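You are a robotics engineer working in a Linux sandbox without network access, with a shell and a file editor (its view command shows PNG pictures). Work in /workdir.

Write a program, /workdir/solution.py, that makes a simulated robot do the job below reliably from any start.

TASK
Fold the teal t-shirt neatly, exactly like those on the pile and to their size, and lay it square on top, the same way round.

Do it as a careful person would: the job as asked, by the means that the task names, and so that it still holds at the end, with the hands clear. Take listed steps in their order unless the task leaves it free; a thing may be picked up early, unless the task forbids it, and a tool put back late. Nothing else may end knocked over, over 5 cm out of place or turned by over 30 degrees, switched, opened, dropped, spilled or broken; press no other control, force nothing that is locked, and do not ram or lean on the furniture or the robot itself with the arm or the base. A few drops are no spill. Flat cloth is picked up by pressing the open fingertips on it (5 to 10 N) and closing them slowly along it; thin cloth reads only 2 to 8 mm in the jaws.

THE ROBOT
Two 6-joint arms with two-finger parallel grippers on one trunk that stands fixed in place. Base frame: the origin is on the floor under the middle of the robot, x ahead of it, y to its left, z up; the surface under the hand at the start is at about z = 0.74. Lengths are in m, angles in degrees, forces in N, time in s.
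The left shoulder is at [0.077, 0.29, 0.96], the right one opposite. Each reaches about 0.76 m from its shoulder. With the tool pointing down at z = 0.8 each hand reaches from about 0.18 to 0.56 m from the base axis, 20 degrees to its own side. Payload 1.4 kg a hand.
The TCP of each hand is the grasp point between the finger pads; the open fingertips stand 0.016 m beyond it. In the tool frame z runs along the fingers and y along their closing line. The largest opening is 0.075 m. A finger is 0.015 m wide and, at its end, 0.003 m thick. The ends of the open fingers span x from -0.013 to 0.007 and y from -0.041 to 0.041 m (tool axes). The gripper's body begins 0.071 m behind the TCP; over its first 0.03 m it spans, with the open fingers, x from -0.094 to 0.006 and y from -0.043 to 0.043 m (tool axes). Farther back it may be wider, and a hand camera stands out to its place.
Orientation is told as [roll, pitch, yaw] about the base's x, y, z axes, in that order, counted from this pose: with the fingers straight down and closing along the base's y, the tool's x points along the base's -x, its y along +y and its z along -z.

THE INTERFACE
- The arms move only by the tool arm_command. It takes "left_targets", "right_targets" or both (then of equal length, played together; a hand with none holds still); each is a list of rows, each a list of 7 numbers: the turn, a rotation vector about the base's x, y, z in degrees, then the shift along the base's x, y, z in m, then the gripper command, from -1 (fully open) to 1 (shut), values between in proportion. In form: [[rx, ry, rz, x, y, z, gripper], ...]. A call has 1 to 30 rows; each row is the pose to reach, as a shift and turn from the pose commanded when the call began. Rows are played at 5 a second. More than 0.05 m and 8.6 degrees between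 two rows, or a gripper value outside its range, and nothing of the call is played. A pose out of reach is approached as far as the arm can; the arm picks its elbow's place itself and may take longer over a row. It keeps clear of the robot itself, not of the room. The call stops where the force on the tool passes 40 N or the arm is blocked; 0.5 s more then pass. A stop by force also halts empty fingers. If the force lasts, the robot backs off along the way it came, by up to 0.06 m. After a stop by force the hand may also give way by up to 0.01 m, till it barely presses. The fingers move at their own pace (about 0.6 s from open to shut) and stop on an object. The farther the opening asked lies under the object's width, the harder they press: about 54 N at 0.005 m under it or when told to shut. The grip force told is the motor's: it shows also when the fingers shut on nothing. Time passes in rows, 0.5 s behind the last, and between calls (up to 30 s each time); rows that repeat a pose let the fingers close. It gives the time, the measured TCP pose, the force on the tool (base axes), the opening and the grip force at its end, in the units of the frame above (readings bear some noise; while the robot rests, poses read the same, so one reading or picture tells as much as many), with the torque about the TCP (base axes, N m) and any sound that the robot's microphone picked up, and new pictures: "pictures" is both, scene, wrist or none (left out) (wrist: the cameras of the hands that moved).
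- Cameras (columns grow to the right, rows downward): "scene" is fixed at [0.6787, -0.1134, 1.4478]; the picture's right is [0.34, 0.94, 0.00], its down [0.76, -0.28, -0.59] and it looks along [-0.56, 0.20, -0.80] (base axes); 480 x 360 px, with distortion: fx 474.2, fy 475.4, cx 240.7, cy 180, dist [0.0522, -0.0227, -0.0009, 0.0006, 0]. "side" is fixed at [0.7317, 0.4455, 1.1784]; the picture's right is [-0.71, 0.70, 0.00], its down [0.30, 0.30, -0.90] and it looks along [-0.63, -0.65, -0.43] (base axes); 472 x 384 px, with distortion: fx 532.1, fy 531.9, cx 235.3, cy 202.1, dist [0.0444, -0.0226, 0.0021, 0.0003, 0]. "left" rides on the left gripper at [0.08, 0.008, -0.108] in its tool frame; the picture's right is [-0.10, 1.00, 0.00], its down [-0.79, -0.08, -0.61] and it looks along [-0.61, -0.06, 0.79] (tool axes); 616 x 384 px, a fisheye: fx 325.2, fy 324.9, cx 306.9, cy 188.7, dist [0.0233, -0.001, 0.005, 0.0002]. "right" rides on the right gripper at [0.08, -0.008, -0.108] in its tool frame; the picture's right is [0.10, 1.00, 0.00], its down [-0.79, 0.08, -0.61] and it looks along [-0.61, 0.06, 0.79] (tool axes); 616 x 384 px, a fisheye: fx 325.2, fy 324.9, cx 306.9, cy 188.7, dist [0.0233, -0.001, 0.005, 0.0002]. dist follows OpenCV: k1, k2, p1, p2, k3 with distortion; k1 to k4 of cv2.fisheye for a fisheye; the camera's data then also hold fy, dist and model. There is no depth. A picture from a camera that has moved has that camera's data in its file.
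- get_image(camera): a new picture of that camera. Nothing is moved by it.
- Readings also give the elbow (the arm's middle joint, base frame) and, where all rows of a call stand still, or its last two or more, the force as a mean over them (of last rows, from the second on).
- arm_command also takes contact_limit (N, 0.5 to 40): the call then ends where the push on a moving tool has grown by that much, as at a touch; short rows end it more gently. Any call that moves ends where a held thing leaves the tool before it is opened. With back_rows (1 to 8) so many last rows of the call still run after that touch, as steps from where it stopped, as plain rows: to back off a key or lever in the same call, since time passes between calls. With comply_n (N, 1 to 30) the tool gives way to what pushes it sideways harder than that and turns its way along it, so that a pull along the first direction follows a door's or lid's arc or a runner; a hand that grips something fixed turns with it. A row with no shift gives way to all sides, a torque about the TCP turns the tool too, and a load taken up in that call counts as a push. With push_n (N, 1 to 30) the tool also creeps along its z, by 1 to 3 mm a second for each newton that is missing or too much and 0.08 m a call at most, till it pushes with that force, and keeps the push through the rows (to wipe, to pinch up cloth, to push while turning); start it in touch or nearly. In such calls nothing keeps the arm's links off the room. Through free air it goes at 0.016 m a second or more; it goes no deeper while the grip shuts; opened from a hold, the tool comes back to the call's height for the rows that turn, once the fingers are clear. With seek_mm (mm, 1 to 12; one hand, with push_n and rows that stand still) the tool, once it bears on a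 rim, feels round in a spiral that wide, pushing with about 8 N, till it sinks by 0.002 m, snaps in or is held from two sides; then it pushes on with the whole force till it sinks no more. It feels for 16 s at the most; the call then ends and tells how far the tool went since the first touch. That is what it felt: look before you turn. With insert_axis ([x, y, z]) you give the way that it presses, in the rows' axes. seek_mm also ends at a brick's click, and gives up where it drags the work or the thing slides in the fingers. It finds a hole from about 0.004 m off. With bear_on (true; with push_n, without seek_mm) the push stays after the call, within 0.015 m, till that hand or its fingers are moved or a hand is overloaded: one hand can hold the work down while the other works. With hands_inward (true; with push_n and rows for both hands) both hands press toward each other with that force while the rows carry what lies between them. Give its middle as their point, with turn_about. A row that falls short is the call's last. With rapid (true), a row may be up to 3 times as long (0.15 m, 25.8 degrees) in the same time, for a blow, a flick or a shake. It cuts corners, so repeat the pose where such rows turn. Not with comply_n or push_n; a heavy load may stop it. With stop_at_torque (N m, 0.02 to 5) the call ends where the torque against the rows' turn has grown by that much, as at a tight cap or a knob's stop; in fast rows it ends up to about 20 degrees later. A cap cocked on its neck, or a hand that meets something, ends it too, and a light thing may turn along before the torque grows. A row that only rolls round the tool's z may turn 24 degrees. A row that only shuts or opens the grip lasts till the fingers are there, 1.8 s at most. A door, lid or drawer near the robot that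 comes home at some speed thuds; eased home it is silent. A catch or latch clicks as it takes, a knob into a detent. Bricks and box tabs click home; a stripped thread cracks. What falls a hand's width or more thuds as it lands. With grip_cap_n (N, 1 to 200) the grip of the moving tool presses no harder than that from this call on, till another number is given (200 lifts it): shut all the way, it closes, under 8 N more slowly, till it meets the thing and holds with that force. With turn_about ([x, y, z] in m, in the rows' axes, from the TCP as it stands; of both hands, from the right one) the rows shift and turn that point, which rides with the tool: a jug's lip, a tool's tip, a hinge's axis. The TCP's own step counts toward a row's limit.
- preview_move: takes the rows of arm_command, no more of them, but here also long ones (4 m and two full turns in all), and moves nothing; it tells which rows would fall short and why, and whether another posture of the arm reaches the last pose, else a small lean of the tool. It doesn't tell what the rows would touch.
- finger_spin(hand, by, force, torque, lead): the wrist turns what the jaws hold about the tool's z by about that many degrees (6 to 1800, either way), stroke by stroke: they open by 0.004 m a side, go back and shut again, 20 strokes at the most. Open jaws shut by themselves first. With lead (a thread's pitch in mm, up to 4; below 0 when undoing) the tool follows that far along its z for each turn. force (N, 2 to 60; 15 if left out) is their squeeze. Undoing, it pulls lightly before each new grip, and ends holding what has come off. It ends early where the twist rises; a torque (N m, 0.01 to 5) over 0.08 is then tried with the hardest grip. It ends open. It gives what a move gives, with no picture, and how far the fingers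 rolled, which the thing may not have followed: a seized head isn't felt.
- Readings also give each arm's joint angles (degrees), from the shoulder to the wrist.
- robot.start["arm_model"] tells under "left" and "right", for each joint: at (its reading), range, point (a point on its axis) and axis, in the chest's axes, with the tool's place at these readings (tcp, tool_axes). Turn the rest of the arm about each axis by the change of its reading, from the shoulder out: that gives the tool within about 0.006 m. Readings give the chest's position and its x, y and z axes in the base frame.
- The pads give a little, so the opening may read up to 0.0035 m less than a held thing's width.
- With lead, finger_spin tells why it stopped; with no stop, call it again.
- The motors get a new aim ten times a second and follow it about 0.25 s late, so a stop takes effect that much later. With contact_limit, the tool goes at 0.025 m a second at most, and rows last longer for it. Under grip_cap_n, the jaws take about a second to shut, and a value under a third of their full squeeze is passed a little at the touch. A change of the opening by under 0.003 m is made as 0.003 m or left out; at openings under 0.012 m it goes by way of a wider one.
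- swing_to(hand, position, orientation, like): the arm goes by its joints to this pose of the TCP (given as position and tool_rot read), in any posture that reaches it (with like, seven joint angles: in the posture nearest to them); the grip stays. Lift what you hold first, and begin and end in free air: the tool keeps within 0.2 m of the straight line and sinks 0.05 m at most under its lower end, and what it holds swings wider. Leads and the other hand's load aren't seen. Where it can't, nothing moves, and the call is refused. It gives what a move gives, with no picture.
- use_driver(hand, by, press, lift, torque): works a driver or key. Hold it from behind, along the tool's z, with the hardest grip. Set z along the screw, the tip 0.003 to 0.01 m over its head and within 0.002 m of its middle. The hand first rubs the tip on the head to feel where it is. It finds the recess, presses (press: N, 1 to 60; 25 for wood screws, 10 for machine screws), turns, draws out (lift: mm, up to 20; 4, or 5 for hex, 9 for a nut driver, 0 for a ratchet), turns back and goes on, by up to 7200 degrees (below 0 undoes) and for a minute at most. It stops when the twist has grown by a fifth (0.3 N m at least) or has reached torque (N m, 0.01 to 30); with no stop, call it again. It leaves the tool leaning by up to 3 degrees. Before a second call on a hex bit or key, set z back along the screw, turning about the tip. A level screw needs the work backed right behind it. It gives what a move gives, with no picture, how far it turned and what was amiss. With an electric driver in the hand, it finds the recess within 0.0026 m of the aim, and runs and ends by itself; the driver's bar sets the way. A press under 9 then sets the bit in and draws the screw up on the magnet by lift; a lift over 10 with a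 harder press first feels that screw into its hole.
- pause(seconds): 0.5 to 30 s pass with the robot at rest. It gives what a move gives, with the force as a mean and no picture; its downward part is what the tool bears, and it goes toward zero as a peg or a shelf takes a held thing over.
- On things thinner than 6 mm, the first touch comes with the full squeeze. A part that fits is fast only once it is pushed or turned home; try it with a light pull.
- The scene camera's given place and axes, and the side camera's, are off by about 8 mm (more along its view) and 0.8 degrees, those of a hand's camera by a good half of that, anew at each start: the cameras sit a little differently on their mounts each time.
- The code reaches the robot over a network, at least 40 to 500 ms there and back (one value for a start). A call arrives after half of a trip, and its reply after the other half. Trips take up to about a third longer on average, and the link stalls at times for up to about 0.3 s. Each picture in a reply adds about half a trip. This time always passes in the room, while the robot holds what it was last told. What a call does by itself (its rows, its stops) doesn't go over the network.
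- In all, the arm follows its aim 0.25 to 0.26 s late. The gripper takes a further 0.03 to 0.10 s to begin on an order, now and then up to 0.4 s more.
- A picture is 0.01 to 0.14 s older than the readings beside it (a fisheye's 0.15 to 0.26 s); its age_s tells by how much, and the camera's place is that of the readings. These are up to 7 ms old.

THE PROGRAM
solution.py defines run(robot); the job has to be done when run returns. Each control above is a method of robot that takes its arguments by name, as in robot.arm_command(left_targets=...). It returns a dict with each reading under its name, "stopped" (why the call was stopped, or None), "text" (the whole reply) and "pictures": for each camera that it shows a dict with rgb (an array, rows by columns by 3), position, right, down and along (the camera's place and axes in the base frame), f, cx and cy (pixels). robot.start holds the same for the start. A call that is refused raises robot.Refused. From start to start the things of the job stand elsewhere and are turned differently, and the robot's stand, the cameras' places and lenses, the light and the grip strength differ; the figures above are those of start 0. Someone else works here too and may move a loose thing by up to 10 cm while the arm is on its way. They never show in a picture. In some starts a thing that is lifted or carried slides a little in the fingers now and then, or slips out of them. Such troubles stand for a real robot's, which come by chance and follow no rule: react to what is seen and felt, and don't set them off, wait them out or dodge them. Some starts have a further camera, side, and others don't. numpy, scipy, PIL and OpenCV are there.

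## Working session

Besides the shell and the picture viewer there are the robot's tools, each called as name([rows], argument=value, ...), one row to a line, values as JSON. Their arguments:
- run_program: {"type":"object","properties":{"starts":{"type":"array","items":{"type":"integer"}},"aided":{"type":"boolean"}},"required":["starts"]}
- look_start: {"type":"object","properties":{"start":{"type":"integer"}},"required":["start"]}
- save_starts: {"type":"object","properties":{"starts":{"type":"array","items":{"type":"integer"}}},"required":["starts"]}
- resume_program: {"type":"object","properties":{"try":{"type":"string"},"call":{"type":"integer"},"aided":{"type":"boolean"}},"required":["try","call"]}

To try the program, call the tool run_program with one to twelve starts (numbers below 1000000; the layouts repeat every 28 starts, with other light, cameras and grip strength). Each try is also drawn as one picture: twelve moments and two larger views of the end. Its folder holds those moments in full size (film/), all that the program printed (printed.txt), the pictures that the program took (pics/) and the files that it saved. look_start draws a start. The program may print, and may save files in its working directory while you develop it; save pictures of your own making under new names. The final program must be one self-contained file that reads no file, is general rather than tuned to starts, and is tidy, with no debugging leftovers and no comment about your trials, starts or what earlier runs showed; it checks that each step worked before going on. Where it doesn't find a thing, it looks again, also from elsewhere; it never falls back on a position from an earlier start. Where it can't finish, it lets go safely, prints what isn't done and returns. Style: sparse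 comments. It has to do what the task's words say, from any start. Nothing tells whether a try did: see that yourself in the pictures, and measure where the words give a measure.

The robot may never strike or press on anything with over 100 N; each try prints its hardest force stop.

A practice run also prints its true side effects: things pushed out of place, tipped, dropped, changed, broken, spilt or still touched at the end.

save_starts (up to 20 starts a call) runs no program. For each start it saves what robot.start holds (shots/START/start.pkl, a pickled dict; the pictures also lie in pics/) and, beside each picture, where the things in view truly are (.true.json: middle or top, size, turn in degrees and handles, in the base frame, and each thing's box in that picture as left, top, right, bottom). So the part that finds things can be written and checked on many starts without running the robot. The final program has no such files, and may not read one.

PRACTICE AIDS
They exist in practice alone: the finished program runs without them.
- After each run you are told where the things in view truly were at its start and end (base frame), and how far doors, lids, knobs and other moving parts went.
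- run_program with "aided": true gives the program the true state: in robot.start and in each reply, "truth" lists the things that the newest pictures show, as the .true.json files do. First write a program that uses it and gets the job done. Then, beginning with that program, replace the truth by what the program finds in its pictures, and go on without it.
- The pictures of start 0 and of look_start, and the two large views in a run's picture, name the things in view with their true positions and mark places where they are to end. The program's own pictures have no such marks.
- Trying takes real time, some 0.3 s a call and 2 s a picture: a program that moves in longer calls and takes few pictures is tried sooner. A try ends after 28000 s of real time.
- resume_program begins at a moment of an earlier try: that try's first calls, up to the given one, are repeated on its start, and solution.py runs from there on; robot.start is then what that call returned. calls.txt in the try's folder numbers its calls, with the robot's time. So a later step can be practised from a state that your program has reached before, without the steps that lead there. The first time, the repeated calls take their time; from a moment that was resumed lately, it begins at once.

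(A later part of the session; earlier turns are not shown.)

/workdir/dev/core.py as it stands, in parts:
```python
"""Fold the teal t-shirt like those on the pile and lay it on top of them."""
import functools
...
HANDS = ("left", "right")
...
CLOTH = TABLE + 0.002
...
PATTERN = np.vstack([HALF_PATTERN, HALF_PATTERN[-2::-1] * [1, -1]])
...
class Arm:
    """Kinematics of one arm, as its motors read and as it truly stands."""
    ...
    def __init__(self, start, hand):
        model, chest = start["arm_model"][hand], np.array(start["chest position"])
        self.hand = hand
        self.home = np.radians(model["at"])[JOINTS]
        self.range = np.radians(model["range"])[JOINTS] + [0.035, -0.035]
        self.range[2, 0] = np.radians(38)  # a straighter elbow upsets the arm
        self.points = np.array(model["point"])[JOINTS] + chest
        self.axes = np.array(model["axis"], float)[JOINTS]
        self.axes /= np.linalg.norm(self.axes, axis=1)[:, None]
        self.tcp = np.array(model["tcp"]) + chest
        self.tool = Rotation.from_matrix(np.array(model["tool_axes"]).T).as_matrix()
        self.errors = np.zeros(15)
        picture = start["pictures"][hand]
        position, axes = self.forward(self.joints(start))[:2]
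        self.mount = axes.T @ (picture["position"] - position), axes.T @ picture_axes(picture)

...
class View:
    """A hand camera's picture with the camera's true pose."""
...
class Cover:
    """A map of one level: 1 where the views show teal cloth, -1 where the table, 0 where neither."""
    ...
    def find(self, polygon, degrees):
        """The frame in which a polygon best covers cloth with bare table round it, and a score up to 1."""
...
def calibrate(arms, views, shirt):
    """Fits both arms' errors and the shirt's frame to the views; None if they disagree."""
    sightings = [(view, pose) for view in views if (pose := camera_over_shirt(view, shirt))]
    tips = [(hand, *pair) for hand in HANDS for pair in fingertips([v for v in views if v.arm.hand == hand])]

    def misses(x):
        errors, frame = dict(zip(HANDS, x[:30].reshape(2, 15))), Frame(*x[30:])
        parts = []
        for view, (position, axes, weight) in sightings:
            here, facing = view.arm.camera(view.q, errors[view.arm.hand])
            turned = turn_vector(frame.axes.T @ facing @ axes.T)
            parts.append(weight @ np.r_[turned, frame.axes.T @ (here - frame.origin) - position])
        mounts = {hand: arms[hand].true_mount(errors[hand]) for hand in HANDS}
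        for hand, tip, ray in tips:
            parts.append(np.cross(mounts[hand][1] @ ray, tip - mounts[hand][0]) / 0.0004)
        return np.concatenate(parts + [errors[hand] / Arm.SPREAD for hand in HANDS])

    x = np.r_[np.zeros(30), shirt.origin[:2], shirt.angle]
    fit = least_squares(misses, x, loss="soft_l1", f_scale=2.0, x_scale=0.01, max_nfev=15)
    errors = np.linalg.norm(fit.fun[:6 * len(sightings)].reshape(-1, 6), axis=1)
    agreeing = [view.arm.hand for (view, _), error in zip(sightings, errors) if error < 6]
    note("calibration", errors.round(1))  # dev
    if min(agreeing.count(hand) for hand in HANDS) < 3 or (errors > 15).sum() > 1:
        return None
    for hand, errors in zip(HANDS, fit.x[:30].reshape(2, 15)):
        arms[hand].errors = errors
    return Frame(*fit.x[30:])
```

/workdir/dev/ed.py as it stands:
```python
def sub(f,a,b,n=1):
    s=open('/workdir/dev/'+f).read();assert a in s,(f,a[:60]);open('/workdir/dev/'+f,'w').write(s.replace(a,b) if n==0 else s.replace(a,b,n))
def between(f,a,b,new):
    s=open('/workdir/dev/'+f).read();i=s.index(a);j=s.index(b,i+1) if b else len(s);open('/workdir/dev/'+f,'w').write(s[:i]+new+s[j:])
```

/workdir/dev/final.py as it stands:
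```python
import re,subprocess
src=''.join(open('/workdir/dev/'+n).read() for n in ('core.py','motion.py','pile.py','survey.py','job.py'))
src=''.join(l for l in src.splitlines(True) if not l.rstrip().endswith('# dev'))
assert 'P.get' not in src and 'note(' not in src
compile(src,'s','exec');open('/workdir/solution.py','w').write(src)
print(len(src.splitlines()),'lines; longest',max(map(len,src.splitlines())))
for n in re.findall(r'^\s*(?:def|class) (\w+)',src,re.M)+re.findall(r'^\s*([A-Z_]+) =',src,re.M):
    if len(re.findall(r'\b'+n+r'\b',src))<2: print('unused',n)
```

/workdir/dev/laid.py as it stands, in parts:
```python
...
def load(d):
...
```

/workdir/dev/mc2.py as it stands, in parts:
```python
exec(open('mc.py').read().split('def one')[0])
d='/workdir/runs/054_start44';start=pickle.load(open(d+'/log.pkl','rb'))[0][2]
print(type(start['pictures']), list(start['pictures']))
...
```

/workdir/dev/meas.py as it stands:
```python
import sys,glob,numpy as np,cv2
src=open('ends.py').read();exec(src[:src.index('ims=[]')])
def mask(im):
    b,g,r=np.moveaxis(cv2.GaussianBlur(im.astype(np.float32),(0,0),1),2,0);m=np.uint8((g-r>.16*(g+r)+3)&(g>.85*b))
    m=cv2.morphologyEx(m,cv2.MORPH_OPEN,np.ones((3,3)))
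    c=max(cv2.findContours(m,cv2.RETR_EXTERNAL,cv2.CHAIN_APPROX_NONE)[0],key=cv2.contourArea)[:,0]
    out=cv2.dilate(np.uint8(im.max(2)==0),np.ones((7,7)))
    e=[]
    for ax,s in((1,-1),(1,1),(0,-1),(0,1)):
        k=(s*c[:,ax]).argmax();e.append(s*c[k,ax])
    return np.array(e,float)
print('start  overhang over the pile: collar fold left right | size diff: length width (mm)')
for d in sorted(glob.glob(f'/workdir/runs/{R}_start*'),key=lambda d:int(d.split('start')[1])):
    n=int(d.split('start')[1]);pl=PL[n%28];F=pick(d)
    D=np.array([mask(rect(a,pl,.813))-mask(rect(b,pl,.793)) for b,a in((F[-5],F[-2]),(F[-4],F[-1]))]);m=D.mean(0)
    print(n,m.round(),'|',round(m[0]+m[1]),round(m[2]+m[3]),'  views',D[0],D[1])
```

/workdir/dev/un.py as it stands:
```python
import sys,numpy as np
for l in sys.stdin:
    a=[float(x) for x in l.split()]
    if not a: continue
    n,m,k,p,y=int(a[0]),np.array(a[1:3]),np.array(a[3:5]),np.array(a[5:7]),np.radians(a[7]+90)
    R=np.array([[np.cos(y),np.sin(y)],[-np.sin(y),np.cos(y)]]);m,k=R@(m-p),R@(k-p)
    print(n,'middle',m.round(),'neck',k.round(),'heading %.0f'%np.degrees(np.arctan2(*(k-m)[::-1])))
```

```bash
cd /workdir/dev; python3 - <<'E'
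from ed import *
sub('core.py','x_scale=0.01, max_nfev=15)','x_scale=0.01, max_nfev=60)')
E
python3 final.py; grep -n "calibration" ../runs/053_start2021/trace.txt ../runs/054_start44/trace.txt; cat > chk.py <<'E'
import sys,pickle,numpy as np
np.set_printoptions(suppress=True,linewidth=200,precision=3)
exec(open('/workdir/solution.py').read())
for d in ('053_start2021','054_start44'):
    L=pickle.load(open(f'/workdir/runs/{d}/log.pkl','rb'))
    for i,(n,k,r) in enumerate(L[:30]):
        t=[t for t in r.get('truth') or [] if t['name']=='teal t-shirt']
        if r.get('pictures'): print(d,i,t and (t[0]['centre'],t[0]['yaw']))
    st=L[0][2];R=[r for _,_,r in L if r.get('pictures')][:6]
    arms={h:Arm(st,h) for h in HANDS};V=[View(r,a) for r in R for a in arms.values()]
    f,s=Cover(V[:2],CLOTH).find(PATTERN,np.arange(-180,180,6));print(f.origin,np.degrees(f.angle),s)
E
python3 chk.py
```

```text
1263 lines; longest 146
unused run
../runs/053_start2021/trace.txt:11:> calibration [ 1.5  1.8  1.4  6.6  1.7  4.1  2.1 42.9  3.5  2.7  8.2]
../runs/053_start2021/trace.txt:24:> calibration [1.2 1.9 1.5 2.3 2.  5.6 2.2 3.1 2.1 3.1]
../runs/054_start44/trace.txt:11:> calibration [ 4.7 26.5 11.2]
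../runs/054_start44/trace.txt:24:> calibration [1.4 1.1 1.8 1.5 1.1 1.7 3.3 1.8 1.2 2. ]Traceback (most recent call last):
  File "/workdir/dev/chk.py", line 8, in <module>
    if r.get('pictures'): print(d,i,t and (t[0]['centre'],t[0]['yaw']))
                                                          ~~~~^^^^^^^
KeyError: 'yaw'
```

```bash
cd /workdir/dev; sed -i "s/t\[0\]\['yaw'\]/t[0]['neck']/" chk.py; python3 chk.py
```

```text
053_start2021 0 ([0.485, 0.113, 0.742], [0.688, 0.115, 0.742])
053_start2021 2 ([0.485, 0.113, 0.742], [0.688, 0.115, 0.742])
053_start2021 4 ([0.485, 0.113, 0.742], [0.688, 0.115, 0.742])
053_start2021 6 ([0.485, 0.113, 0.742], [0.688, 0.115, 0.742])
053_start2021 8 ([0.485, 0.113, 0.742], [0.688, 0.115, 0.742])
053_start2021 10 ([0.485, 0.113, 0.742], [0.688, 0.115, 0.742])
053_start2021 12 ([0.485, 0.113, 0.742], [0.688, 0.115, 0.742])
053_start2021 14 ([0.485, 0.113, 0.742], [0.688, 0.115, 0.742])
053_start2021 16 ([0.485, 0.113, 0.742], [0.688, 0.115, 0.742])
053_start2021 18 ([0.485, 0.113, 0.742], [0.688, 0.115, 0.742])
053_start2021 20 ([0.485, 0.113, 0.742], [0.688, 0.115, 0.742])
053_start2021 22 ([0.485, 0.113, 0.742], [0.688, 0.115, 0.742])
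053_start2021 24 ([0.485, 0.113, 0.742], [0.688, 0.115, 0.742])
053_start2021 27 ([0.485, 0.113, 0.742], [0.688, 0.115, 0.742])
053_start2021 29 ([0.485, 0.113, 0.742], [0.688, 0.115, 0.742])
[0.258 0.11  0.   ] 0.0 0.9027778686850704
054_start44 0 ([0.574, 0.123, 0.742], [0.774, 0.156, 0.742])
054_start44 2 ([0.574, 0.123, 0.742], [0.774, 0.156, 0.742])
054_start44 4 ([0.574, 0.123, 0.742], [0.774, 0.156, 0.742])
054_start44 6 ([0.574, 0.123, 0.742], [0.774, 0.156, 0.742])
054_start44 8 ([0.574, 0.123, 0.742], [0.774, 0.156, 0.742])
054_start44 10 ([0.574, 0.123, 0.742], [0.774, 0.156, 0.742])
054_start44 12 ([0.574, 0.123, 0.742], [0.774, 0.156, 0.742])
054_start44 14 ([0.574, 0.123, 0.742], [0.774, 0.156, 0.742])
054_start44 16 ([0.574, 0.123, 0.742], [0.774, 0.156, 0.742])
054_start44 18 ([0.574, 0.123, 0.742], [0.774, 0.156, 0.742])
054_start44 20 ([0.574, 0.123, 0.742], [0.774, 0.156, 0.742])
054_start44 22 ([0.574, 0.123, 0.742], [0.774, 0.156, 0.742])
054_start44 24 ([0.574, 0.123, 0.742], [0.774, 0.156, 0.742])
054_start44 27 ([0.574, 0.123, 0.742], [0.774, 0.156, 0.742])
054_start44 29 ([0.574, 0.123, 0.742], [0.774, 0.156, 0.742])
[0.755 0.234 0.   ] -144.0 0.670097124054455
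```

```bash
cd /workdir/dev; cp ../solution.py old/final_065.py; mv ../runs/063_start2079 ../runs/x063_start2079; python3 meas.py 063; python3 ends.py 063; mv ../runs/x063_start2079 ../runs/063_start2079
```

```text
start  overhang over the pile: collar fold left right | size diff: length width (mm)
2076 [-4. 16.  6. -6.] | 12 0   views [-3. 15.  8. -4.] [-5. 17.  4. -9.]
2077 [9. 7. 8. 1.] | 16 10   views [10.  7. 10. -1.] [8. 7. 7. 3.]
2078 [ 9. -1.  8. -8.] | 8 0   views [11. -2. 13. -5.] [  7.   0.   3. -12.]
2080 [ 8. -0. -1. -2.] | 7 -4   views [ 7. -1. -2. -5.] [8. 0. 0. 0.]
2081 [ 6.  6.  4. -7.] | 11 -2   views [ 5.  5.  8. -3.] [  6.   6.   1. -11.]
2082 [ 3.  1. 21. -8.] | 4 14   views [ 7.  0. 22. -4.] [ -1.   2.  20. -11.]
2083 [8. 4. 5. 5.] | 12 10   views [ 7.  5. 11.  3.] [ 8.  4. -1.  7.]
2084 [11.  2.  8. -3.] | 14 4   views [12.  1. 10. -4.] [10.  4.  5. -2.]
2085 [10. -0.  4.  1.] | 9 6   views [12.  1.  6. -1.] [ 7. -2.  3.  3.]
2086 [-2. 12. 11.  0.] | 9 11   views [-2. 11. 13. -2.] [-3. 12.  9.  2.]
2087 [ 4. 10.  9. -1.] | 14 8   views [ 5. 10. 14. -1.] [ 4. 10.  4. -1.]
```

View /tmp/g.png

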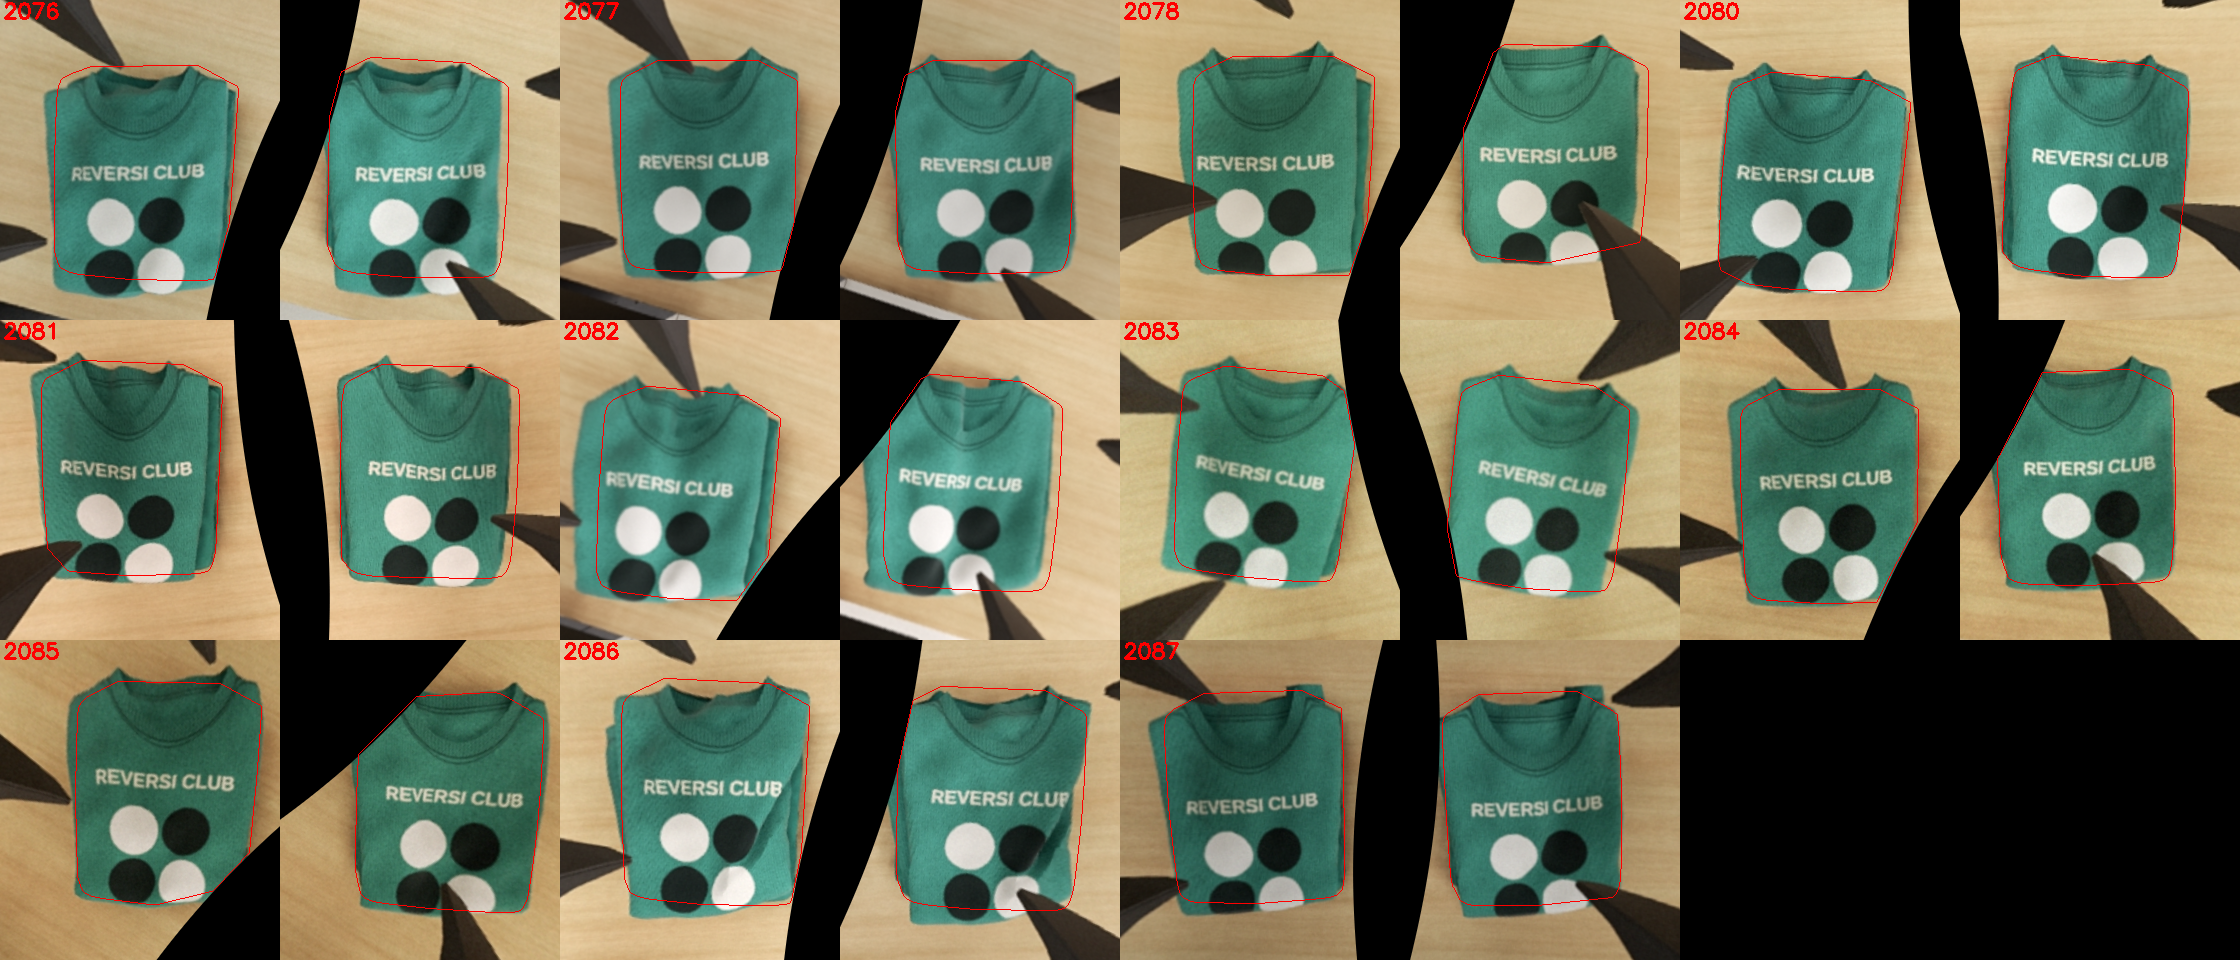

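run_program(starts=[2079,2066,2072])

```text
start 2079: the program ran to its end; ended at 340 s after 113 calls; force stops 0; side effects: none; picture: runs/065_start2079/film.png
truly, at the start (base frame, m): teal t-shirt middle [0.464, 0.094, 0.742], its own corners (two of the hem, then the upper outer ends) [[0.279, -0.124, 0.742], [0.199, 0.199, 0.742], [0.515, 0.366, 0.743], [0.636, -0.124, 0.743]], the middle of its top edge [0.661, 0.142, 0.742], 100% lying open; folded teal t-shirt middle [0.432, -0.331, 0.792], turned -116.0 degrees; folded teal t-shirt middle [0.438, -0.333, 0.771], turned -114.0 degrees; folded teal t-shirt middle [0.435, -0.325, 0.75], turned -117.0 degrees
truly, at the end (base frame, m): teal t-shirt middle [0.423, -0.32, 0.816], its own corners (two of the hem, then the upper outer ends) [[0.52, -0.348, 0.809], [0.527, -0.366, 0.808], [0.45, -0.329, 0.821], [0.416, -0.398, 0.813]], the middle of its top edge [0.511, -0.368, 0.823], 24% lying open; folded teal t-shirt middle [0.432, -0.331, 0.792], turned -116.0 degrees; folded teal t-shirt middle [0.438, -0.333, 0.771], turned -114.0 degrees; folded teal t-shirt middle [0.435, -0.325, 0.75], turned -117.0 degrees
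The t-shirt lies folded on the pile.

start 2066: the program ran to its end; ended at 306 s after 105 calls; force stops 0; side effects: none; picture: runs/065_start2066/film.png
truly, at the start (base frame, m): teal t-shirt middle [0.519, 0.052, 0.742], its own corners (two of the hem, then the upper outer ends) [[0.304, -0.134, 0.742], [0.274, 0.197, 0.742], [0.609, 0.313, 0.743], [0.656, -0.189, 0.743]], the middle of its top edge [0.721, 0.071, 0.742], 100% lying open; folded teal t-shirt middle [0.488, -0.308, 0.792], turned -85.0 degrees; folded teal t-shirt middle [0.5, -0.304, 0.771], turned -84.0 degrees; folded teal t-shirt middle [0.494, -0.301, 0.75], turned -87.0 degrees
truly, at the end (base frame, m): teal t-shirt middle [0.472, -0.305, 0.816], its own corners (two of the hem, then the upper outer ends) [[0.565, -0.275, 0.809], [0.561, -0.298, 0.812], [0.512, -0.283, 0.825], [0.521, -0.35, 0.81]], the middle of its top edge [0.585, -0.299, 0.804], 27% lying open; folded teal t-shirt middle [0.488, -0.308, 0.792], turned -85.0 degrees; folded teal t-shirt middle [0.5, -0.304, 0.771], turned -84.0 degrees; folded teal t-shirt middle [0.494, -0.301, 0.75], turned -87.0 degrees
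The t-shirt lies folded on the pile.

start 2072: the program ran to its end; ended at 322 s after 105 calls; force stops 0; side effects: none; picture: runs/065_start2072/film.png
truly, at the start (base frame, m): teal t-shirt middle [0.448, 0.027, 0.742], its own corners (two of the hem, then the upper outer ends) [[0.228, -0.155, 0.742], [0.206, 0.178, 0.742], [0.546, 0.287, 0.743], [0.58, -0.217, 0.743]], the middle of its top edge [0.65, 0.041, 0.742], 100% lying open; folded teal t-shirt middle [0.368, -0.428, 0.792], turned -64.0 degrees; folded teal t-shirt middle [0.378, -0.43, 0.771], turned -63.0 degrees; folded teal t-shirt middle [0.37, -0.428, 0.75], turned -66.0 degrees
truly, at the end (base frame, m): teal t-shirt middle [0.357, -0.427, 0.815], its own corners (two of the hem, then the upper outer ends) [[0.423, -0.33, 0.809], [0.447, -0.394, 0.807], [0.383, -0.383, 0.819], [0.409, -0.444, 0.821]], the middle of its top edge [0.464, -0.385, 0.804], 28% lying open; folded teal t-shirt middle [0.368, -0.428, 0.792], turned -64.0 degrees; folded teal t-shirt middle [0.378, -0.43, 0.771], turned -63.0 degrees; folded teal t-shirt middle [0.37, -0.428, 0.75], turned -66.0 degrees
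The t-shirt lies folded on the pile.
```

```bash
cd /workdir/dev; python3 meas.py 065; python3 ends.py 065; printf "2079 423 -320 511 -368 432 -331 -116\n2066 472 -305 585 -299 488 -308 -85\n2072 357 -427 464 -385 368 -428 -64\n" | python3 un.py
```

```text
start  overhang over the pile: collar fold left right | size diff: length width (mm)
2066 [ 0. 11.  6. -0.] | 12 6   views [ 2. 11.  9. -1.] [-1. 11.  4.  0.]
2072 [ 8.  7.  9. -1.] | 16 8   views [ 9.  7. 10. -2.] [8. 7. 8. 0.]
2079 [-4.  4. -0. -4.] | 0 -4   views [-6.  6.  1. -3.] [-2.  1. -2. -5.]
2079 middle [-13.   6.] neck [87.  1.] heading -3
2066 middle [-16.   4.] neck [97.  1.] heading -2
2072 middle [-9.  6.] neck [105.  -3.] heading -5
```

View /tmp/g.png

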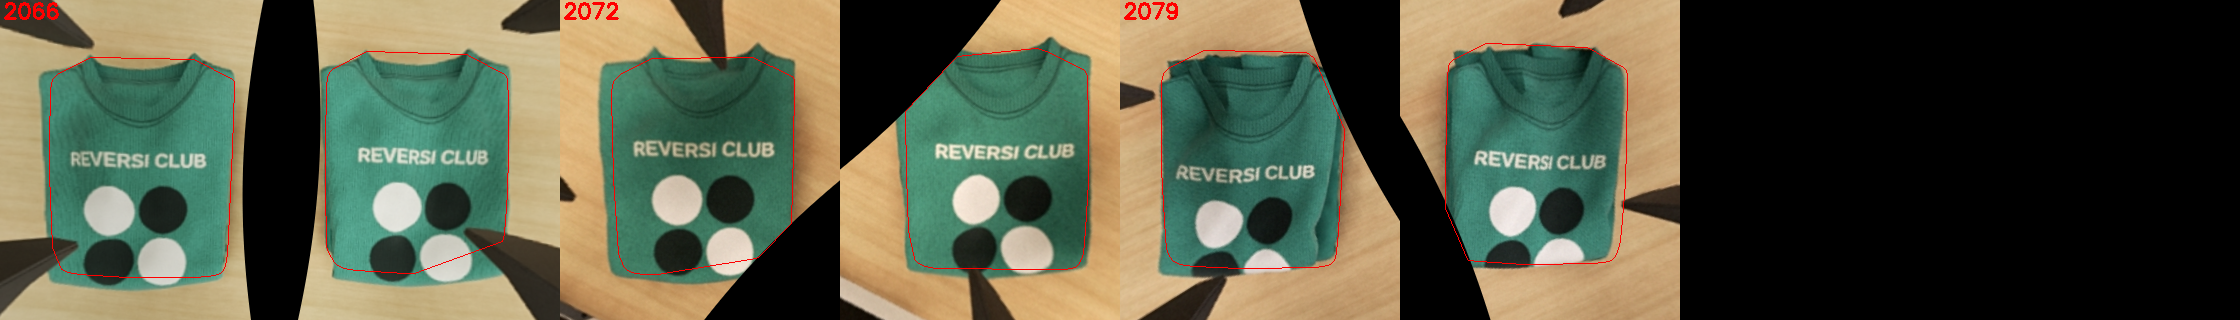

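```bash
cd /workdir/dev; cat stg.py; ls ../runs/063_start2086/pics/*.png | xargs -n1 basename | tr '\n' ' '; echo; ls ../runs/063_start2086/film; tail -40 ../runs/063_start2086/calls.txt | cut -c1-110
```

```text
import sys,re,pickle,cv2,glob,numpy as np
from laid import *
# stg.py run:start ... : rectified pictures of each stage
rows=[]
for a in sys.argv[1:]:
    R,s=a.split(':');d=f'/workdir/runs/{R}_start{s}';L=pickle.load(open(d+'/log.pkl','rb'));arms={h:Arm(L[0][2],h) for h in HANDS}
    for h,e in pickle.load(open(d+'/errors.pkl','rb')): arms[h].errors=e
    ims=[];n=0
    for l in open(d+'/trace.txt'):
        if l[0]=='#': n=int(l[1:].split()[0])
        m=re.match(r'> SHIRT (one side|strip|packet) \[(.*?)\] (\S+) \[(.*?)\]',l)
        if m and len(ims)<5:
            sh=Shirt(m[1],Frame(0,0,0),np.array(m[4].split(),float)/1e3).placed(np.array(m[2].split(),float)/1e3,np.radians(float(m[3])))
            V=[View(r,arms[h]) for _,_,r in L[:n+1] for h in HANDS if h in (r.get('pictures') or {})][-2:]
            u0=.18 if m[1]=='packet' else -.02;A,B=(rect(v,sh.frame,sh.level+.006,u0,.46,.135,.0012 if m[1]=='packet' else .0016,[sh.shape]) for v in V);k=A.shape[1]//2
            im=np.hstack([A[:,:k],B[:,k:]]) if m[1]!='packet' else A;ims.append(np.pad(im,((0,301-im.shape[0]),(0,0),(0,0))))
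    im=np.hstack(ims);cv2.putText(im,a,(3,18),0,0.6,(0,0,255),2);rows.append(im)
w=max(r.shape[1] for r in rows);rows=[np.pad(r,((0,0),(0,w-r.shape[1]),(0,0))) for r in rows]+[np.zeros((301,w,3),np.uint8)]*(len(rows)%2)
cv2.imwrite('/tmp/a.png',np.vstack([np.hstack(rows[i:i+2]) for i in range(0,len(rows),2)]))
000_left.png 000_right.png 000_scene.png 000_side.png 002_left.png 002_right.png 004_left.png 004_right.png 007_left.png 007_right.png 010_left.png 010_right.png 012_left.png 012_right.png 015_left.png 015_right.png 019_right.png 022_right.png 027_left.png 027_right.png 031_left.png 040_left.png 040_right.png 044_right.png 052_left.png 052_right.png 055_left.png 055_right.png 063_right.png 066_right.png 069_right.png 075_right.png 078_right.png 082_left.png 082_right.png 089_right.png 092_right.png 094_right.png 097_right.png 099_right.png 106_left.png 109_left.png 125_right.png 127_right.png 
00_0s.png
01_21s.png
02_40s.png
03_58s.png
04_77s.png
05_97s.png
06_111s.png
07_137s.png
08_167s.png
09_207s.png
10_249s.png
11_282s.png
59 156.1 s arm_command
60 157.2 s arm_command
61 161.0 s arm_command
62 166.9 s arm_command
63 169.2 s arm_command
64 171.6 s arm_command
65 174.1 s arm_command
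66 175.1 s arm_command
67 180.7 s arm_command
68 181.7 s arm_command
69 187.1 s arm_command
70 188.1 s arm_command
71 193.8 s arm_command
72 194.9 s arm_command
73 198.4 s arm_command
74 199.4 s arm_command
75 203.2 s arm_command
76 207.1 s arm_command
77 211.0 s arm_command
78 213.7 s arm_command
79 217.9 s arm_command
80 219.0 s arm_command
81 224.6 s arm_command
82 225.6 s arm_command
83 228.6 s arm_command
84 231.9 s arm_command
85 238.4 s arm_command
86 241.1 s arm_command
87 243.5 s arm_command
88 249.2 s arm_command
89 252.7 s arm_command
90 256.4 s arm_command
91 259.8 s arm_command
92 263.5 s arm_command
93 267.0 s arm_command
94 269.6 s arm_command
95 270.7 s arm_command
96 276.4 s arm_command
97 277.4 s arm_command
98 281.9 s arm_command
```

```bash
cd /workdir/dev; cat > row.py <<'E'
import sys,cv2,numpy as np
d='/workdir/runs/'+sys.argv[1]+'/pics/';ims=[]
for n in sys.argv[2:]:
    im=cv2.imread(d+n+'.png')[:300,110:510].copy();cv2.putText(im,n,(3,18),0,.6,(0,0,255),2);ims.append(im)
while len(ims)%4: ims.append(ims[0]*0)
cv2.imwrite('/tmp/g.png',np.vstack([np.hstack(ims[i:i+4]) for i in range(0,len(ims),4)]))
E
python3 row.py 063_start2086 063_right 075_right 089_right 092_right 106_left 109_left 125_right 127_right
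```

```text
(no output)
```

View /tmp/g.png

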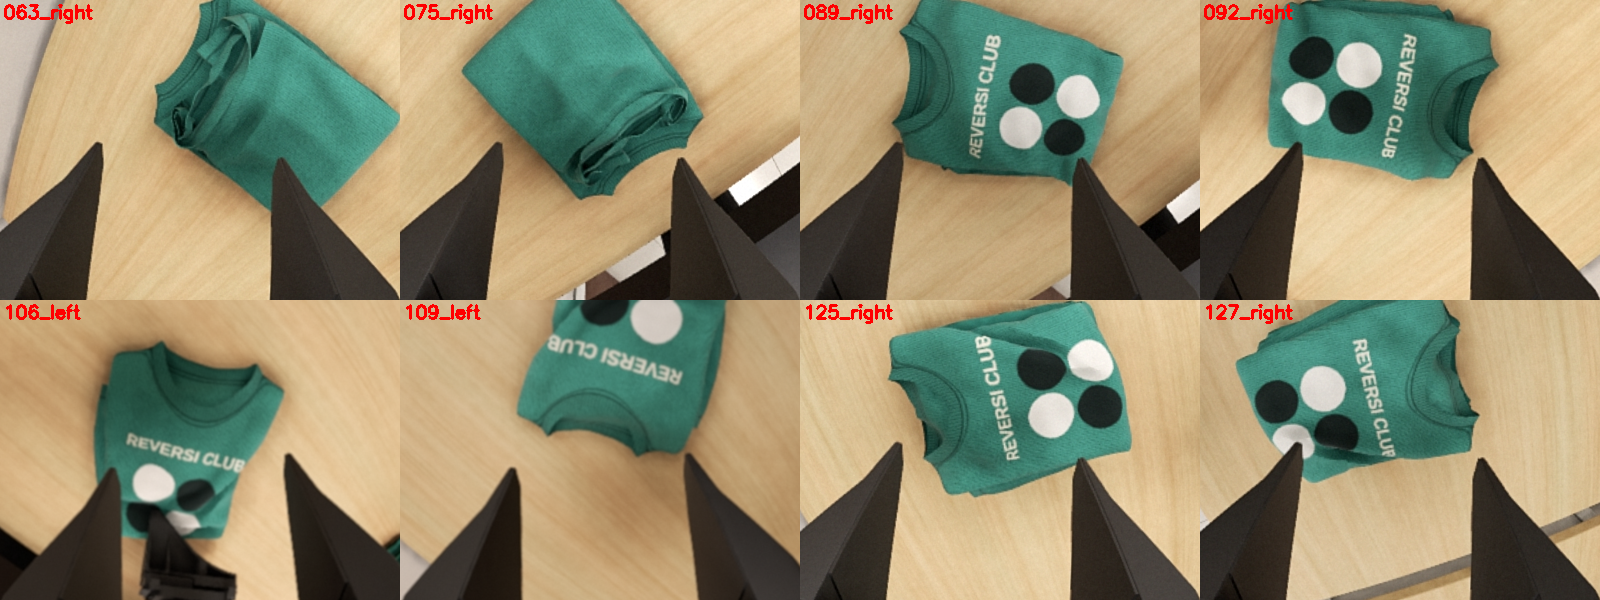

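run_program(starts=[2088,2089,2090,2091,2092,2093,2094,2095,2096,2097,2098,2099])

```text
start 2088: the program ran to its end; ended at 338 s after 119 calls; force stops 0; side effects: none; picture: runs/066_start2088/film.png
truly, at the start (base frame, m): teal t-shirt middle [0.574, 0.123, 0.742], its own corners (two of the hem, then the upper outer ends) [[0.373, -0.079, 0.742], [0.318, 0.249, 0.742], [0.646, 0.391, 0.743], [0.729, -0.107, 0.743]], the middle of its top edge [0.774, 0.156, 0.742], 100% lying open; folded teal t-shirt middle [0.559, -0.318, 0.792], turned -67.0 degrees; folded teal t-shirt middle [0.569, -0.32, 0.771], turned -66.0 degrees; folded teal t-shirt middle [0.562, -0.315, 0.75], turned -68.0 degrees
truly, at the end (base frame, m): teal t-shirt middle [0.547, -0.316, 0.816], its own corners (two of the hem, then the upper outer ends) [[0.617, -0.268, 0.815], [0.632, -0.294, 0.818], [0.587, -0.263, 0.816], [0.617, -0.331, 0.813]], the middle of its top edge [0.646, -0.269, 0.804], 27% lying open; folded teal t-shirt middle [0.559, -0.318, 0.792], turned -67.0 degrees; folded teal t-shirt middle [0.569, -0.32, 0.771], turned -66.0 degrees; folded teal t-shirt middle [0.562, -0.315, 0.75], turned -68.0 degrees
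The t-shirt lies folded on the pile.

start 2089: the program ran to its end; ended at 326 s after 105 calls; force stops 0; side effects: none; picture: runs/066_start2089/film.png
truly, at the start (base frame, m): teal t-shirt middle [0.448, 0.002, 0.742], its own corners (two of the hem, then the upper outer ends) [[0.203, -0.143, 0.742], [0.232, 0.189, 0.742], [0.585, 0.243, 0.743], [0.54, -0.259, 0.743]], the middle of its top edge [0.65, -0.016, 0.742], 100% lying open; folded teal t-shirt middle [0.407, -0.444, 0.792], turned -76.0 degrees; folded teal t-shirt middle [0.419, -0.44, 0.771], turned -75.0 degrees; folded teal t-shirt middle [0.412, -0.434, 0.75], turned -77.0 degrees
truly, at the end (base frame, m): teal t-shirt middle [0.393, -0.442, 0.815], its own corners (two of the hem, then the upper outer ends) [[0.463, -0.382, 0.812], [0.473, -0.413, 0.804], [0.441, -0.394, 0.821], [0.47, -0.462, 0.816]], the middle of its top edge [0.504, -0.416, 0.804], 28% lying open; folded teal t-shirt middle [0.406, -0.444, 0.792], turned -76.0 degrees; folded teal t-shirt middle [0.418, -0.44, 0.771], turned -75.0 degrees; folded teal t-shirt middle [0.412, -0.435, 0.75], turned -77.0 degrees
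The t-shirt lies folded on the pile.

start 2090: the program ran to its end; ended at 321 s after 98 calls; force stops 0; side effects: none; picture: runs/066_start2090/film.png
truly, at the start (base frame, m): teal t-shirt middle [0.487, 0.001, 0.742], its own corners (two of the hem, then the upper outer ends) [[0.307, -0.22, 0.742], [0.22, 0.101, 0.742], [0.532, 0.275, 0.743], [0.664, -0.212, 0.743]], the middle of its top edge [0.683, 0.055, 0.742], 100% lying open; folded teal t-shirt middle [0.435, -0.43, 0.792], turned -65.0 degrees; folded teal t-shirt middle [0.445, -0.432, 0.771], turned -64.0 degrees; folded teal t-shirt middle [0.437, -0.429, 0.75], turned -67.0 degrees
truly, at the end (base frame, m): teal t-shirt middle [0.423, -0.431, 0.816], its own corners (two of the hem, then the upper outer ends) [[0.489, -0.358, 0.817], [0.502, -0.389, 0.813], [0.447, -0.408, 0.822], [0.493, -0.455, 0.811]], the middle of its top edge [0.527, -0.389, 0.814], 25% lying open; folded teal t-shirt middle [0.435, -0.43, 0.792], turned -65.0 degrees; folded teal t-shirt middle [0.445, -0.432, 0.771], turned -64.0 degrees; folded teal t-shirt middle [0.437, -0.429, 0.75], turned -67.0 degrees
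The t-shirt lies folded on the pile.

start 2091: the program ran to its end; ended at 320 s after 105 calls; force stops 0; side effects: none; picture: runs/066_start2091/film.png
truly, at the start (base frame, m): teal t-shirt middle [0.486, -0.007, 0.742], its own corners (two of the hem, then the upper outer ends) [[0.239, -0.149, 0.742], [0.273, 0.182, 0.742], [0.626, 0.233, 0.743], [0.575, -0.27, 0.743]], the middle of its top edge [0.688, -0.027, 0.742], 100% lying open; folded teal t-shirt middle [0.295, -0.397, 0.792], turned -90.0 degrees; folded teal t-shirt middle [0.308, -0.398, 0.771], turned -89.0 degrees; folded teal t-shirt middle [0.3, -0.395, 0.75], turned -91.0 degrees
truly, at the end (base frame, m): teal t-shirt middle [0.28, -0.392, 0.815], its own corners (two of the hem, then the upper outer ends) [[0.371, -0.378, 0.813], [0.364, -0.389, 0.805], [0.322, -0.355, 0.817], [0.35, -0.434, 0.82]], the middle of its top edge [0.389, -0.394, 0.804], 27% lying open; folded teal t-shirt middle [0.295, -0.397, 0.792], turned -90.0 degrees; folded teal t-shirt middle [0.308, -0.398, 0.771], turned -89.0 degrees; folded teal t-shirt middle [0.3, -0.395, 0.75], turned -91.0 degrees
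The t-shirt lies folded on the pile.

start 2092: the program ran to its end; ended at 296 s after 105 calls; force stops 0; side effects: none; picture: runs/066_start2092/film.png
truly, at the start (base frame, m): teal t-shirt middle [0.458, 0.11, 0.742], its own corners (two of the hem, then the upper outer ends) [[0.201, -0.013, 0.742], [0.259, 0.314, 0.742], [0.615, 0.338, 0.743], [0.527, -0.159, 0.743]], the middle of its top edge [0.658, 0.074, 0.742], 100% lying open; folded teal t-shirt middle [0.356, -0.314, 0.792], turned -99.0 degrees; folded teal t-shirt middle [0.366, -0.323, 0.771], turned -98.0 degrees; folded teal t-shirt middle [0.36, -0.318, 0.75], turned -100.0 degrees
truly, at the end (base frame, m): teal t-shirt middle [0.335, -0.313, 0.816], its own corners (two of the hem, then the upper outer ends) [[0.438, -0.325, 0.813], [0.436, -0.342, 0.815], [0.38, -0.286, 0.818], [0.361, -0.395, 0.808]], the middle of its top edge [0.441, -0.326, 0.815], 23% lying open; folded teal t-shirt middle [0.356, -0.314, 0.792], turned -99.0 degrees; folded teal t-shirt middle [0.366, -0.323, 0.771], turned -98.0 degrees; folded teal t-shirt middle [0.36, -0.318, 0.75], turned -100.0 degrees
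The t-shirt lies folded on the pile.

start 2093: the program ran to its end; ended at 334 s after 112 calls; force stops 0; side effects: none; picture: runs/066_start2093/film.png
truly, at the start (base frame, m): teal t-shirt middle [0.516, 0.046, 0.742], its own corners (two of the hem, then the upper outer ends) [[0.282, -0.117, 0.742], [0.287, 0.216, 0.742], [0.634, 0.297, 0.743], [0.627, -0.208, 0.743]], the middle of its top edge [0.719, 0.043, 0.742], 100% lying open; folded teal t-shirt middle [0.482, -0.425, 0.792], turned -104.0 degrees; folded teal t-shirt middle [0.491, -0.435, 0.771], turned -103.0 degrees; folded teal t-shirt middle [0.486, -0.427, 0.75], turned -105.0 degrees
truly, at the end (base frame, m): teal t-shirt middle [0.474, -0.416, 0.815], its own corners (two of the hem, then the upper outer ends) [[0.574, -0.42, 0.814], [0.566, -0.439, 0.815], [0.511, -0.427, 0.817], [0.515, -0.481, 0.809]], the middle of its top edge [0.579, -0.447, 0.807], 26% lying open; folded teal t-shirt middle [0.482, -0.425, 0.792], turned -104.0 degrees; folded teal t-shirt middle [0.491, -0.435, 0.771], turned -103.0 degrees; folded teal t-shirt middle [0.486, -0.427, 0.75], turned -105.0 degrees
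The t-shirt lies folded on the pile.

start 2094: the program ran to its end; ended at 292 s after 105 calls; force stops 0; side effects: none; picture: runs/066_start2094/film.png
truly, at the start (base frame, m): teal t-shirt middle [0.519, 0.052, 0.742], its own corners (two of the hem, then the upper outer ends) [[0.304, -0.134, 0.742], [0.274, 0.197, 0.742], [0.609, 0.313, 0.743], [0.656, -0.189, 0.743]], the middle of its top edge [0.721, 0.071, 0.742], 100% lying open; folded teal t-shirt middle [0.488, -0.308, 0.792], turned -85.0 degrees; folded teal t-shirt middle [0.5, -0.304, 0.771], turned -84.0 degrees; folded teal t-shirt middle [0.494, -0.301, 0.75], turned -87.0 degrees
truly, at the end (base frame, m): teal t-shirt middle [0.488, -0.306, 0.815], its own corners (two of the hem, then the upper outer ends) [[0.577, -0.275, 0.813], [0.603, -0.324, 0.811], [0.538, -0.271, 0.817], [0.542, -0.343, 0.818]], the middle of its top edge [0.597, -0.307, 0.811], 27% lying open; folded teal t-shirt middle [0.488, -0.308, 0.792], turned -85.0 degrees; folded teal t-shirt middle [0.5, -0.304, 0.771], turned -84.0 degrees; folded teal t-shirt middle [0.494, -0.301, 0.75], turned -87.0 degrees
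The t-shirt lies folded on the pile.

start 2095: the program ran to its end; ended at 313 s after 104 calls; force stops 0; side effects: none; picture: runs/066_start2095/film.png
truly, at the start (base frame, m): teal t-shirt middle [0.537, 0.06, 0.742], its own corners (two of the hem, then the upper outer ends) [[0.266, -0.029, 0.742], [0.367, 0.289, 0.742], [0.723, 0.266, 0.743], [0.57, -0.215, 0.743]], the middle of its top edge [0.73, -0.001, 0.742], 100% lying open; folded teal t-shirt middle [0.377, -0.344, 0.792], turned -91.0 degrees; folded teal t-shirt middle [0.388, -0.347, 0.771], turned -90.0 degrees; folded teal t-shirt middle [0.381, -0.343, 0.75], turned -93.0 degrees
truly, at the end (base frame, m): teal t-shirt middle [0.362, -0.342, 0.816], its own corners (two of the hem, then the upper outer ends) [[0.453, -0.31, 0.81], [0.427, -0.411, 0.805], [0.426, -0.314, 0.811], [0.427, -0.373, 0.803]], the middle of its top edge [0.481, -0.334, 0.804], 29% lying open; folded teal t-shirt middle [0.377, -0.344, 0.792], turned -91.0 degrees; folded teal t-shirt middle [0.388, -0.347, 0.771], turned -90.0 degrees; folded teal t-shirt middle [0.381, -0.343, 0.75], turned -93.0 degrees
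The t-shirt lies folded on the pile.

start 2096: the program ran to its end; ended at 326 s after 105 calls; force stops 0; side effects: none; picture: runs/066_start2096/film.png
truly, at the start (base frame, m): teal t-shirt middle [0.49, 0.125, 0.742], its own corners (two of the hem, then the upper outer ends) [[0.265, -0.05, 0.742], [0.252, 0.283, 0.742], [0.595, 0.382, 0.743], [0.614, -0.122, 0.743]], the middle of its top edge [0.693, 0.133, 0.742], 100% lying open; folded teal t-shirt middle [0.476, -0.351, 0.792], turned -117.0 degrees; folded teal t-shirt middle [0.483, -0.353, 0.771], turned -116.0 degrees; folded teal t-shirt middle [0.479, -0.345, 0.75], turned -119.0 degrees
truly, at the end (base frame, m): teal t-shirt middle [0.467, -0.344, 0.816], its own corners (two of the hem, then the upper outer ends) [[0.555, -0.378, 0.81], [0.538, -0.383, 0.812], [0.53, -0.342, 0.819], [0.499, -0.417, 0.816]], the middle of its top edge [0.562, -0.397, 0.804], 27% lying open; folded teal t-shirt middle [0.476, -0.35, 0.792], turned -117.0 degrees; folded teal t-shirt middle [0.483, -0.353, 0.771], turned -116.0 degrees; folded teal t-shirt middle [0.479, -0.345, 0.75], turned -119.0 degrees
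The t-shirt lies folded on the pile.

start 2097: the program ran to its end; ended at 325 s after 105 calls; force stops 0; side effects: none; picture: runs/066_start2097/film.png
truly, at the start (base frame, m): teal t-shirt middle [0.423, -0.094, 0.742], its own corners (two of the hem, then the upper outer ends) [[0.223, -0.298, 0.742], [0.167, 0.031, 0.742], [0.493, 0.174, 0.743], [0.579, -0.323, 0.743]], the middle of its top edge [0.623, -0.06, 0.742], 100% lying open; folded teal t-shirt middle [0.469, -0.533, 0.792], turned -109.0 degrees; folded teal t-shirt middle [0.477, -0.54, 0.771], turned -107.0 degrees; folded teal t-shirt middle [0.472, -0.531, 0.75], turned -110.0 degrees
truly, at the end (base frame, m): teal t-shirt middle [0.456, -0.524, 0.815], its own corners (two of the hem, then the upper outer ends) [[0.548, -0.537, 0.811], [0.551, -0.554, 0.82], [0.503, -0.482, 0.815], [0.491, -0.598, 0.808]], the middle of its top edge [0.556, -0.564, 0.82], 24% lying open; folded teal t-shirt middle [0.469, -0.533, 0.792], turned -109.0 degrees; folded teal t-shirt middle [0.477, -0.54, 0.771], turned -108.0 degrees; folded teal t-shirt middle [0.472, -0.531, 0.75], turned -110.0 degrees
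The t-shirt lies folded on the pile.

start 2098: the program ran to its end; ended at 329 s after 105 calls; force stops 0; side effects: none; picture: runs/066_start2098/film.png
truly, at the start (base frame, m): teal t-shirt middle [0.44, 0.122, 0.742], its own corners (two of the hem, then the upper outer ends) [[0.227, -0.067, 0.742], [0.193, 0.265, 0.742], [0.529, 0.385, 0.743], [0.58, -0.117, 0.743]], the middle of its top edge [0.642, 0.143, 0.742], 100% lying open; folded teal t-shirt middle [0.401, -0.319, 0.792], turned -110.0 degrees; folded teal t-shirt middle [0.408, -0.326, 0.771], turned -109.0 degrees; folded teal t-shirt middle [0.404, -0.317, 0.75], turned -111.0 degrees
truly, at the end (base frame, m): teal t-shirt middle [0.395, -0.309, 0.815], its own corners (two of the hem, then the upper outer ends) [[0.485, -0.333, 0.808], [0.497, -0.351, 0.817], [0.44, -0.284, 0.816], [0.409, -0.387, 0.81]], the middle of its top edge [0.494, -0.345, 0.817], 24% lying open; folded teal t-shirt middle [0.4, -0.319, 0.792], turned -110.0 degrees; folded teal t-shirt middle [0.408, -0.326, 0.771], turned -108.0 degrees; folded teal t-shirt middle [0.404, -0.317, 0.75], turned -111.0 degrees
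The t-shirt lies folded on the pile.

start 2099: the program ran to its end; ended at 294 s after 98 calls; force stops 0; side effects: none; picture: runs/066_start2099/film.png
truly, at the start (base frame, m): teal t-shirt middle [0.494, -0.035, 0.742], its own corners (two of the hem, then the upper outer ends) [[0.303, -0.247, 0.742], [0.233, 0.079, 0.742], [0.553, 0.236, 0.743], [0.659, -0.257, 0.743]], the middle of its top edge [0.692, 0.008, 0.742], 100% lying open; folded teal t-shirt middle [0.453, -0.531, 0.792], turned -67.0 degrees; folded teal t-shirt middle [0.463, -0.533, 0.771], turned -66.0 degrees; folded teal t-shirt middle [0.456, -0.528, 0.75], turned -69.0 degrees
truly, at the end (base frame, m): teal t-shirt middle [0.439, -0.527, 0.815], its own corners (two of the hem, then the upper outer ends) [[0.519, -0.477, 0.816], [0.514, -0.504, 0.811], [0.475, -0.485, 0.817], [0.515, -0.543, 0.815]], the middle of its top edge [0.547, -0.494, 0.804], 27% lying open; folded teal t-shirt middle [0.453, -0.531, 0.792], turned -67.0 degrees; folded teal t-shirt middle [0.463, -0.533, 0.771], turned -66.0 degrees; folded teal t-shirt middle [0.456, -0.528, 0.75], turned -69.0 degrees
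The t-shirt lies folded on the pile.
```

```bash
cd /workdir/dev; python3 meas.py 066; python3 ends.py 066; python3 un.py <<'E'
2088 547 -316 646 -269 559 -318 -67
2089 393 -442 504 -416 406 -444 -76
2090 423 -431 527 -389 435 -430 -65
2091 280 -392 389 -394 295 -397 -90
2092 335 -313 441 -326 356 -314 -99
2093 474 -416 579 -447 482 -425 -104
2094 488 -306 597 -307 488 -308 -85
2095 362 -342 481 -334 377 -344 -91
2096 467 -344 562 -397 476 -350 -117
2097 456 -524 556 -564 469 -533 -109
2098 395 -309 494 -345 400 -319 -110
2099 439 -527 547 -494 453 -531 -67
E
```

```text
start  overhang over the pile: collar fold left right | size diff: length width (mm)
2088 [ 4.  6.  8. -2.] | 11 5   views [ 5.  5. 13. -2.] [ 4.  8.  2. -3.]
2089 [ 6. 11. 10.  4.] | 18 14   views [ 8. 10. 11.  3.] [ 5. 12.  8.  6.]
2090 [ 4.  4. -2. -4.] | 8 -6   views [ 5.  3. -2. -2.] [ 2.  5. -2. -7.]
2091 [ 2. 17. 10. -3.] | 18 7   views [ 2. 15. 14. -2.] [ 1. 19.  6. -4.]
2092 [-7. 12. -5. -2.] | 5 -6   views [-7. 13. -9. -2.] [-7. 11. -1. -1.]
2093 [ 6.  3. 10. -2.] | 9 8   views [ 7.  3. 14. -2.] [ 5.  3.  5. -2.]
2094 [11. -4.  6.  8.] | 8 13   views [11. -4.  7.  6.] [11. -3.  4.  9.]
2095 [10. 14. 12.  2.] | 24 14   views [10. 14. 10.  2.] [10. 13. 13.  3.]
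2096 [2. 8. 5. 6.] | 9 10   views [2. 9. 6. 3.] [1. 6. 4. 8.]
2097 [-2.  8.  2. -4.] | 6 -2   views [-2.  8.  4. -2.] [-2.  8. -1. -5.]
2098 [ 2.  2.  8. -6.] | 4 2   views [ 0.  4. 11. -3.] [ 4.  1.  4. -8.]
2099 [ 4.  8. 11. -4.] | 12 8   views [ 7.  5. 13. -3.] [ 1. 12.  9. -4.]
2088 middle [-10.   7.] neck [99. 11.] heading 2
2089 middle [-12.   5.] neck [102.   3.] heading -1
2090 middle [-11.   4.] neck [101.  -2.] heading -3
2091 middle [-15.   5.] neck [94.  3.] heading -1
2092 middle [-21.  -2.] neck [86.  1.] heading 2
2093 middle [-10.   7.] neck [99.  2.] heading -2
2094 middle [0. 2.] neck [109.  -9.] heading -6
2095 middle [-15.   2.] neck [104.  12.] heading 5
2096 middle [-11.   1.] neck [98. -3.] heading -2
2097 middle [-15.   4.] neck [92. -1.] heading -3
2098 middle [-8.  8.] neck [97.  8.] heading 0
2099 middle [-11.   9.] neck [101.  -3.] heading -6
```

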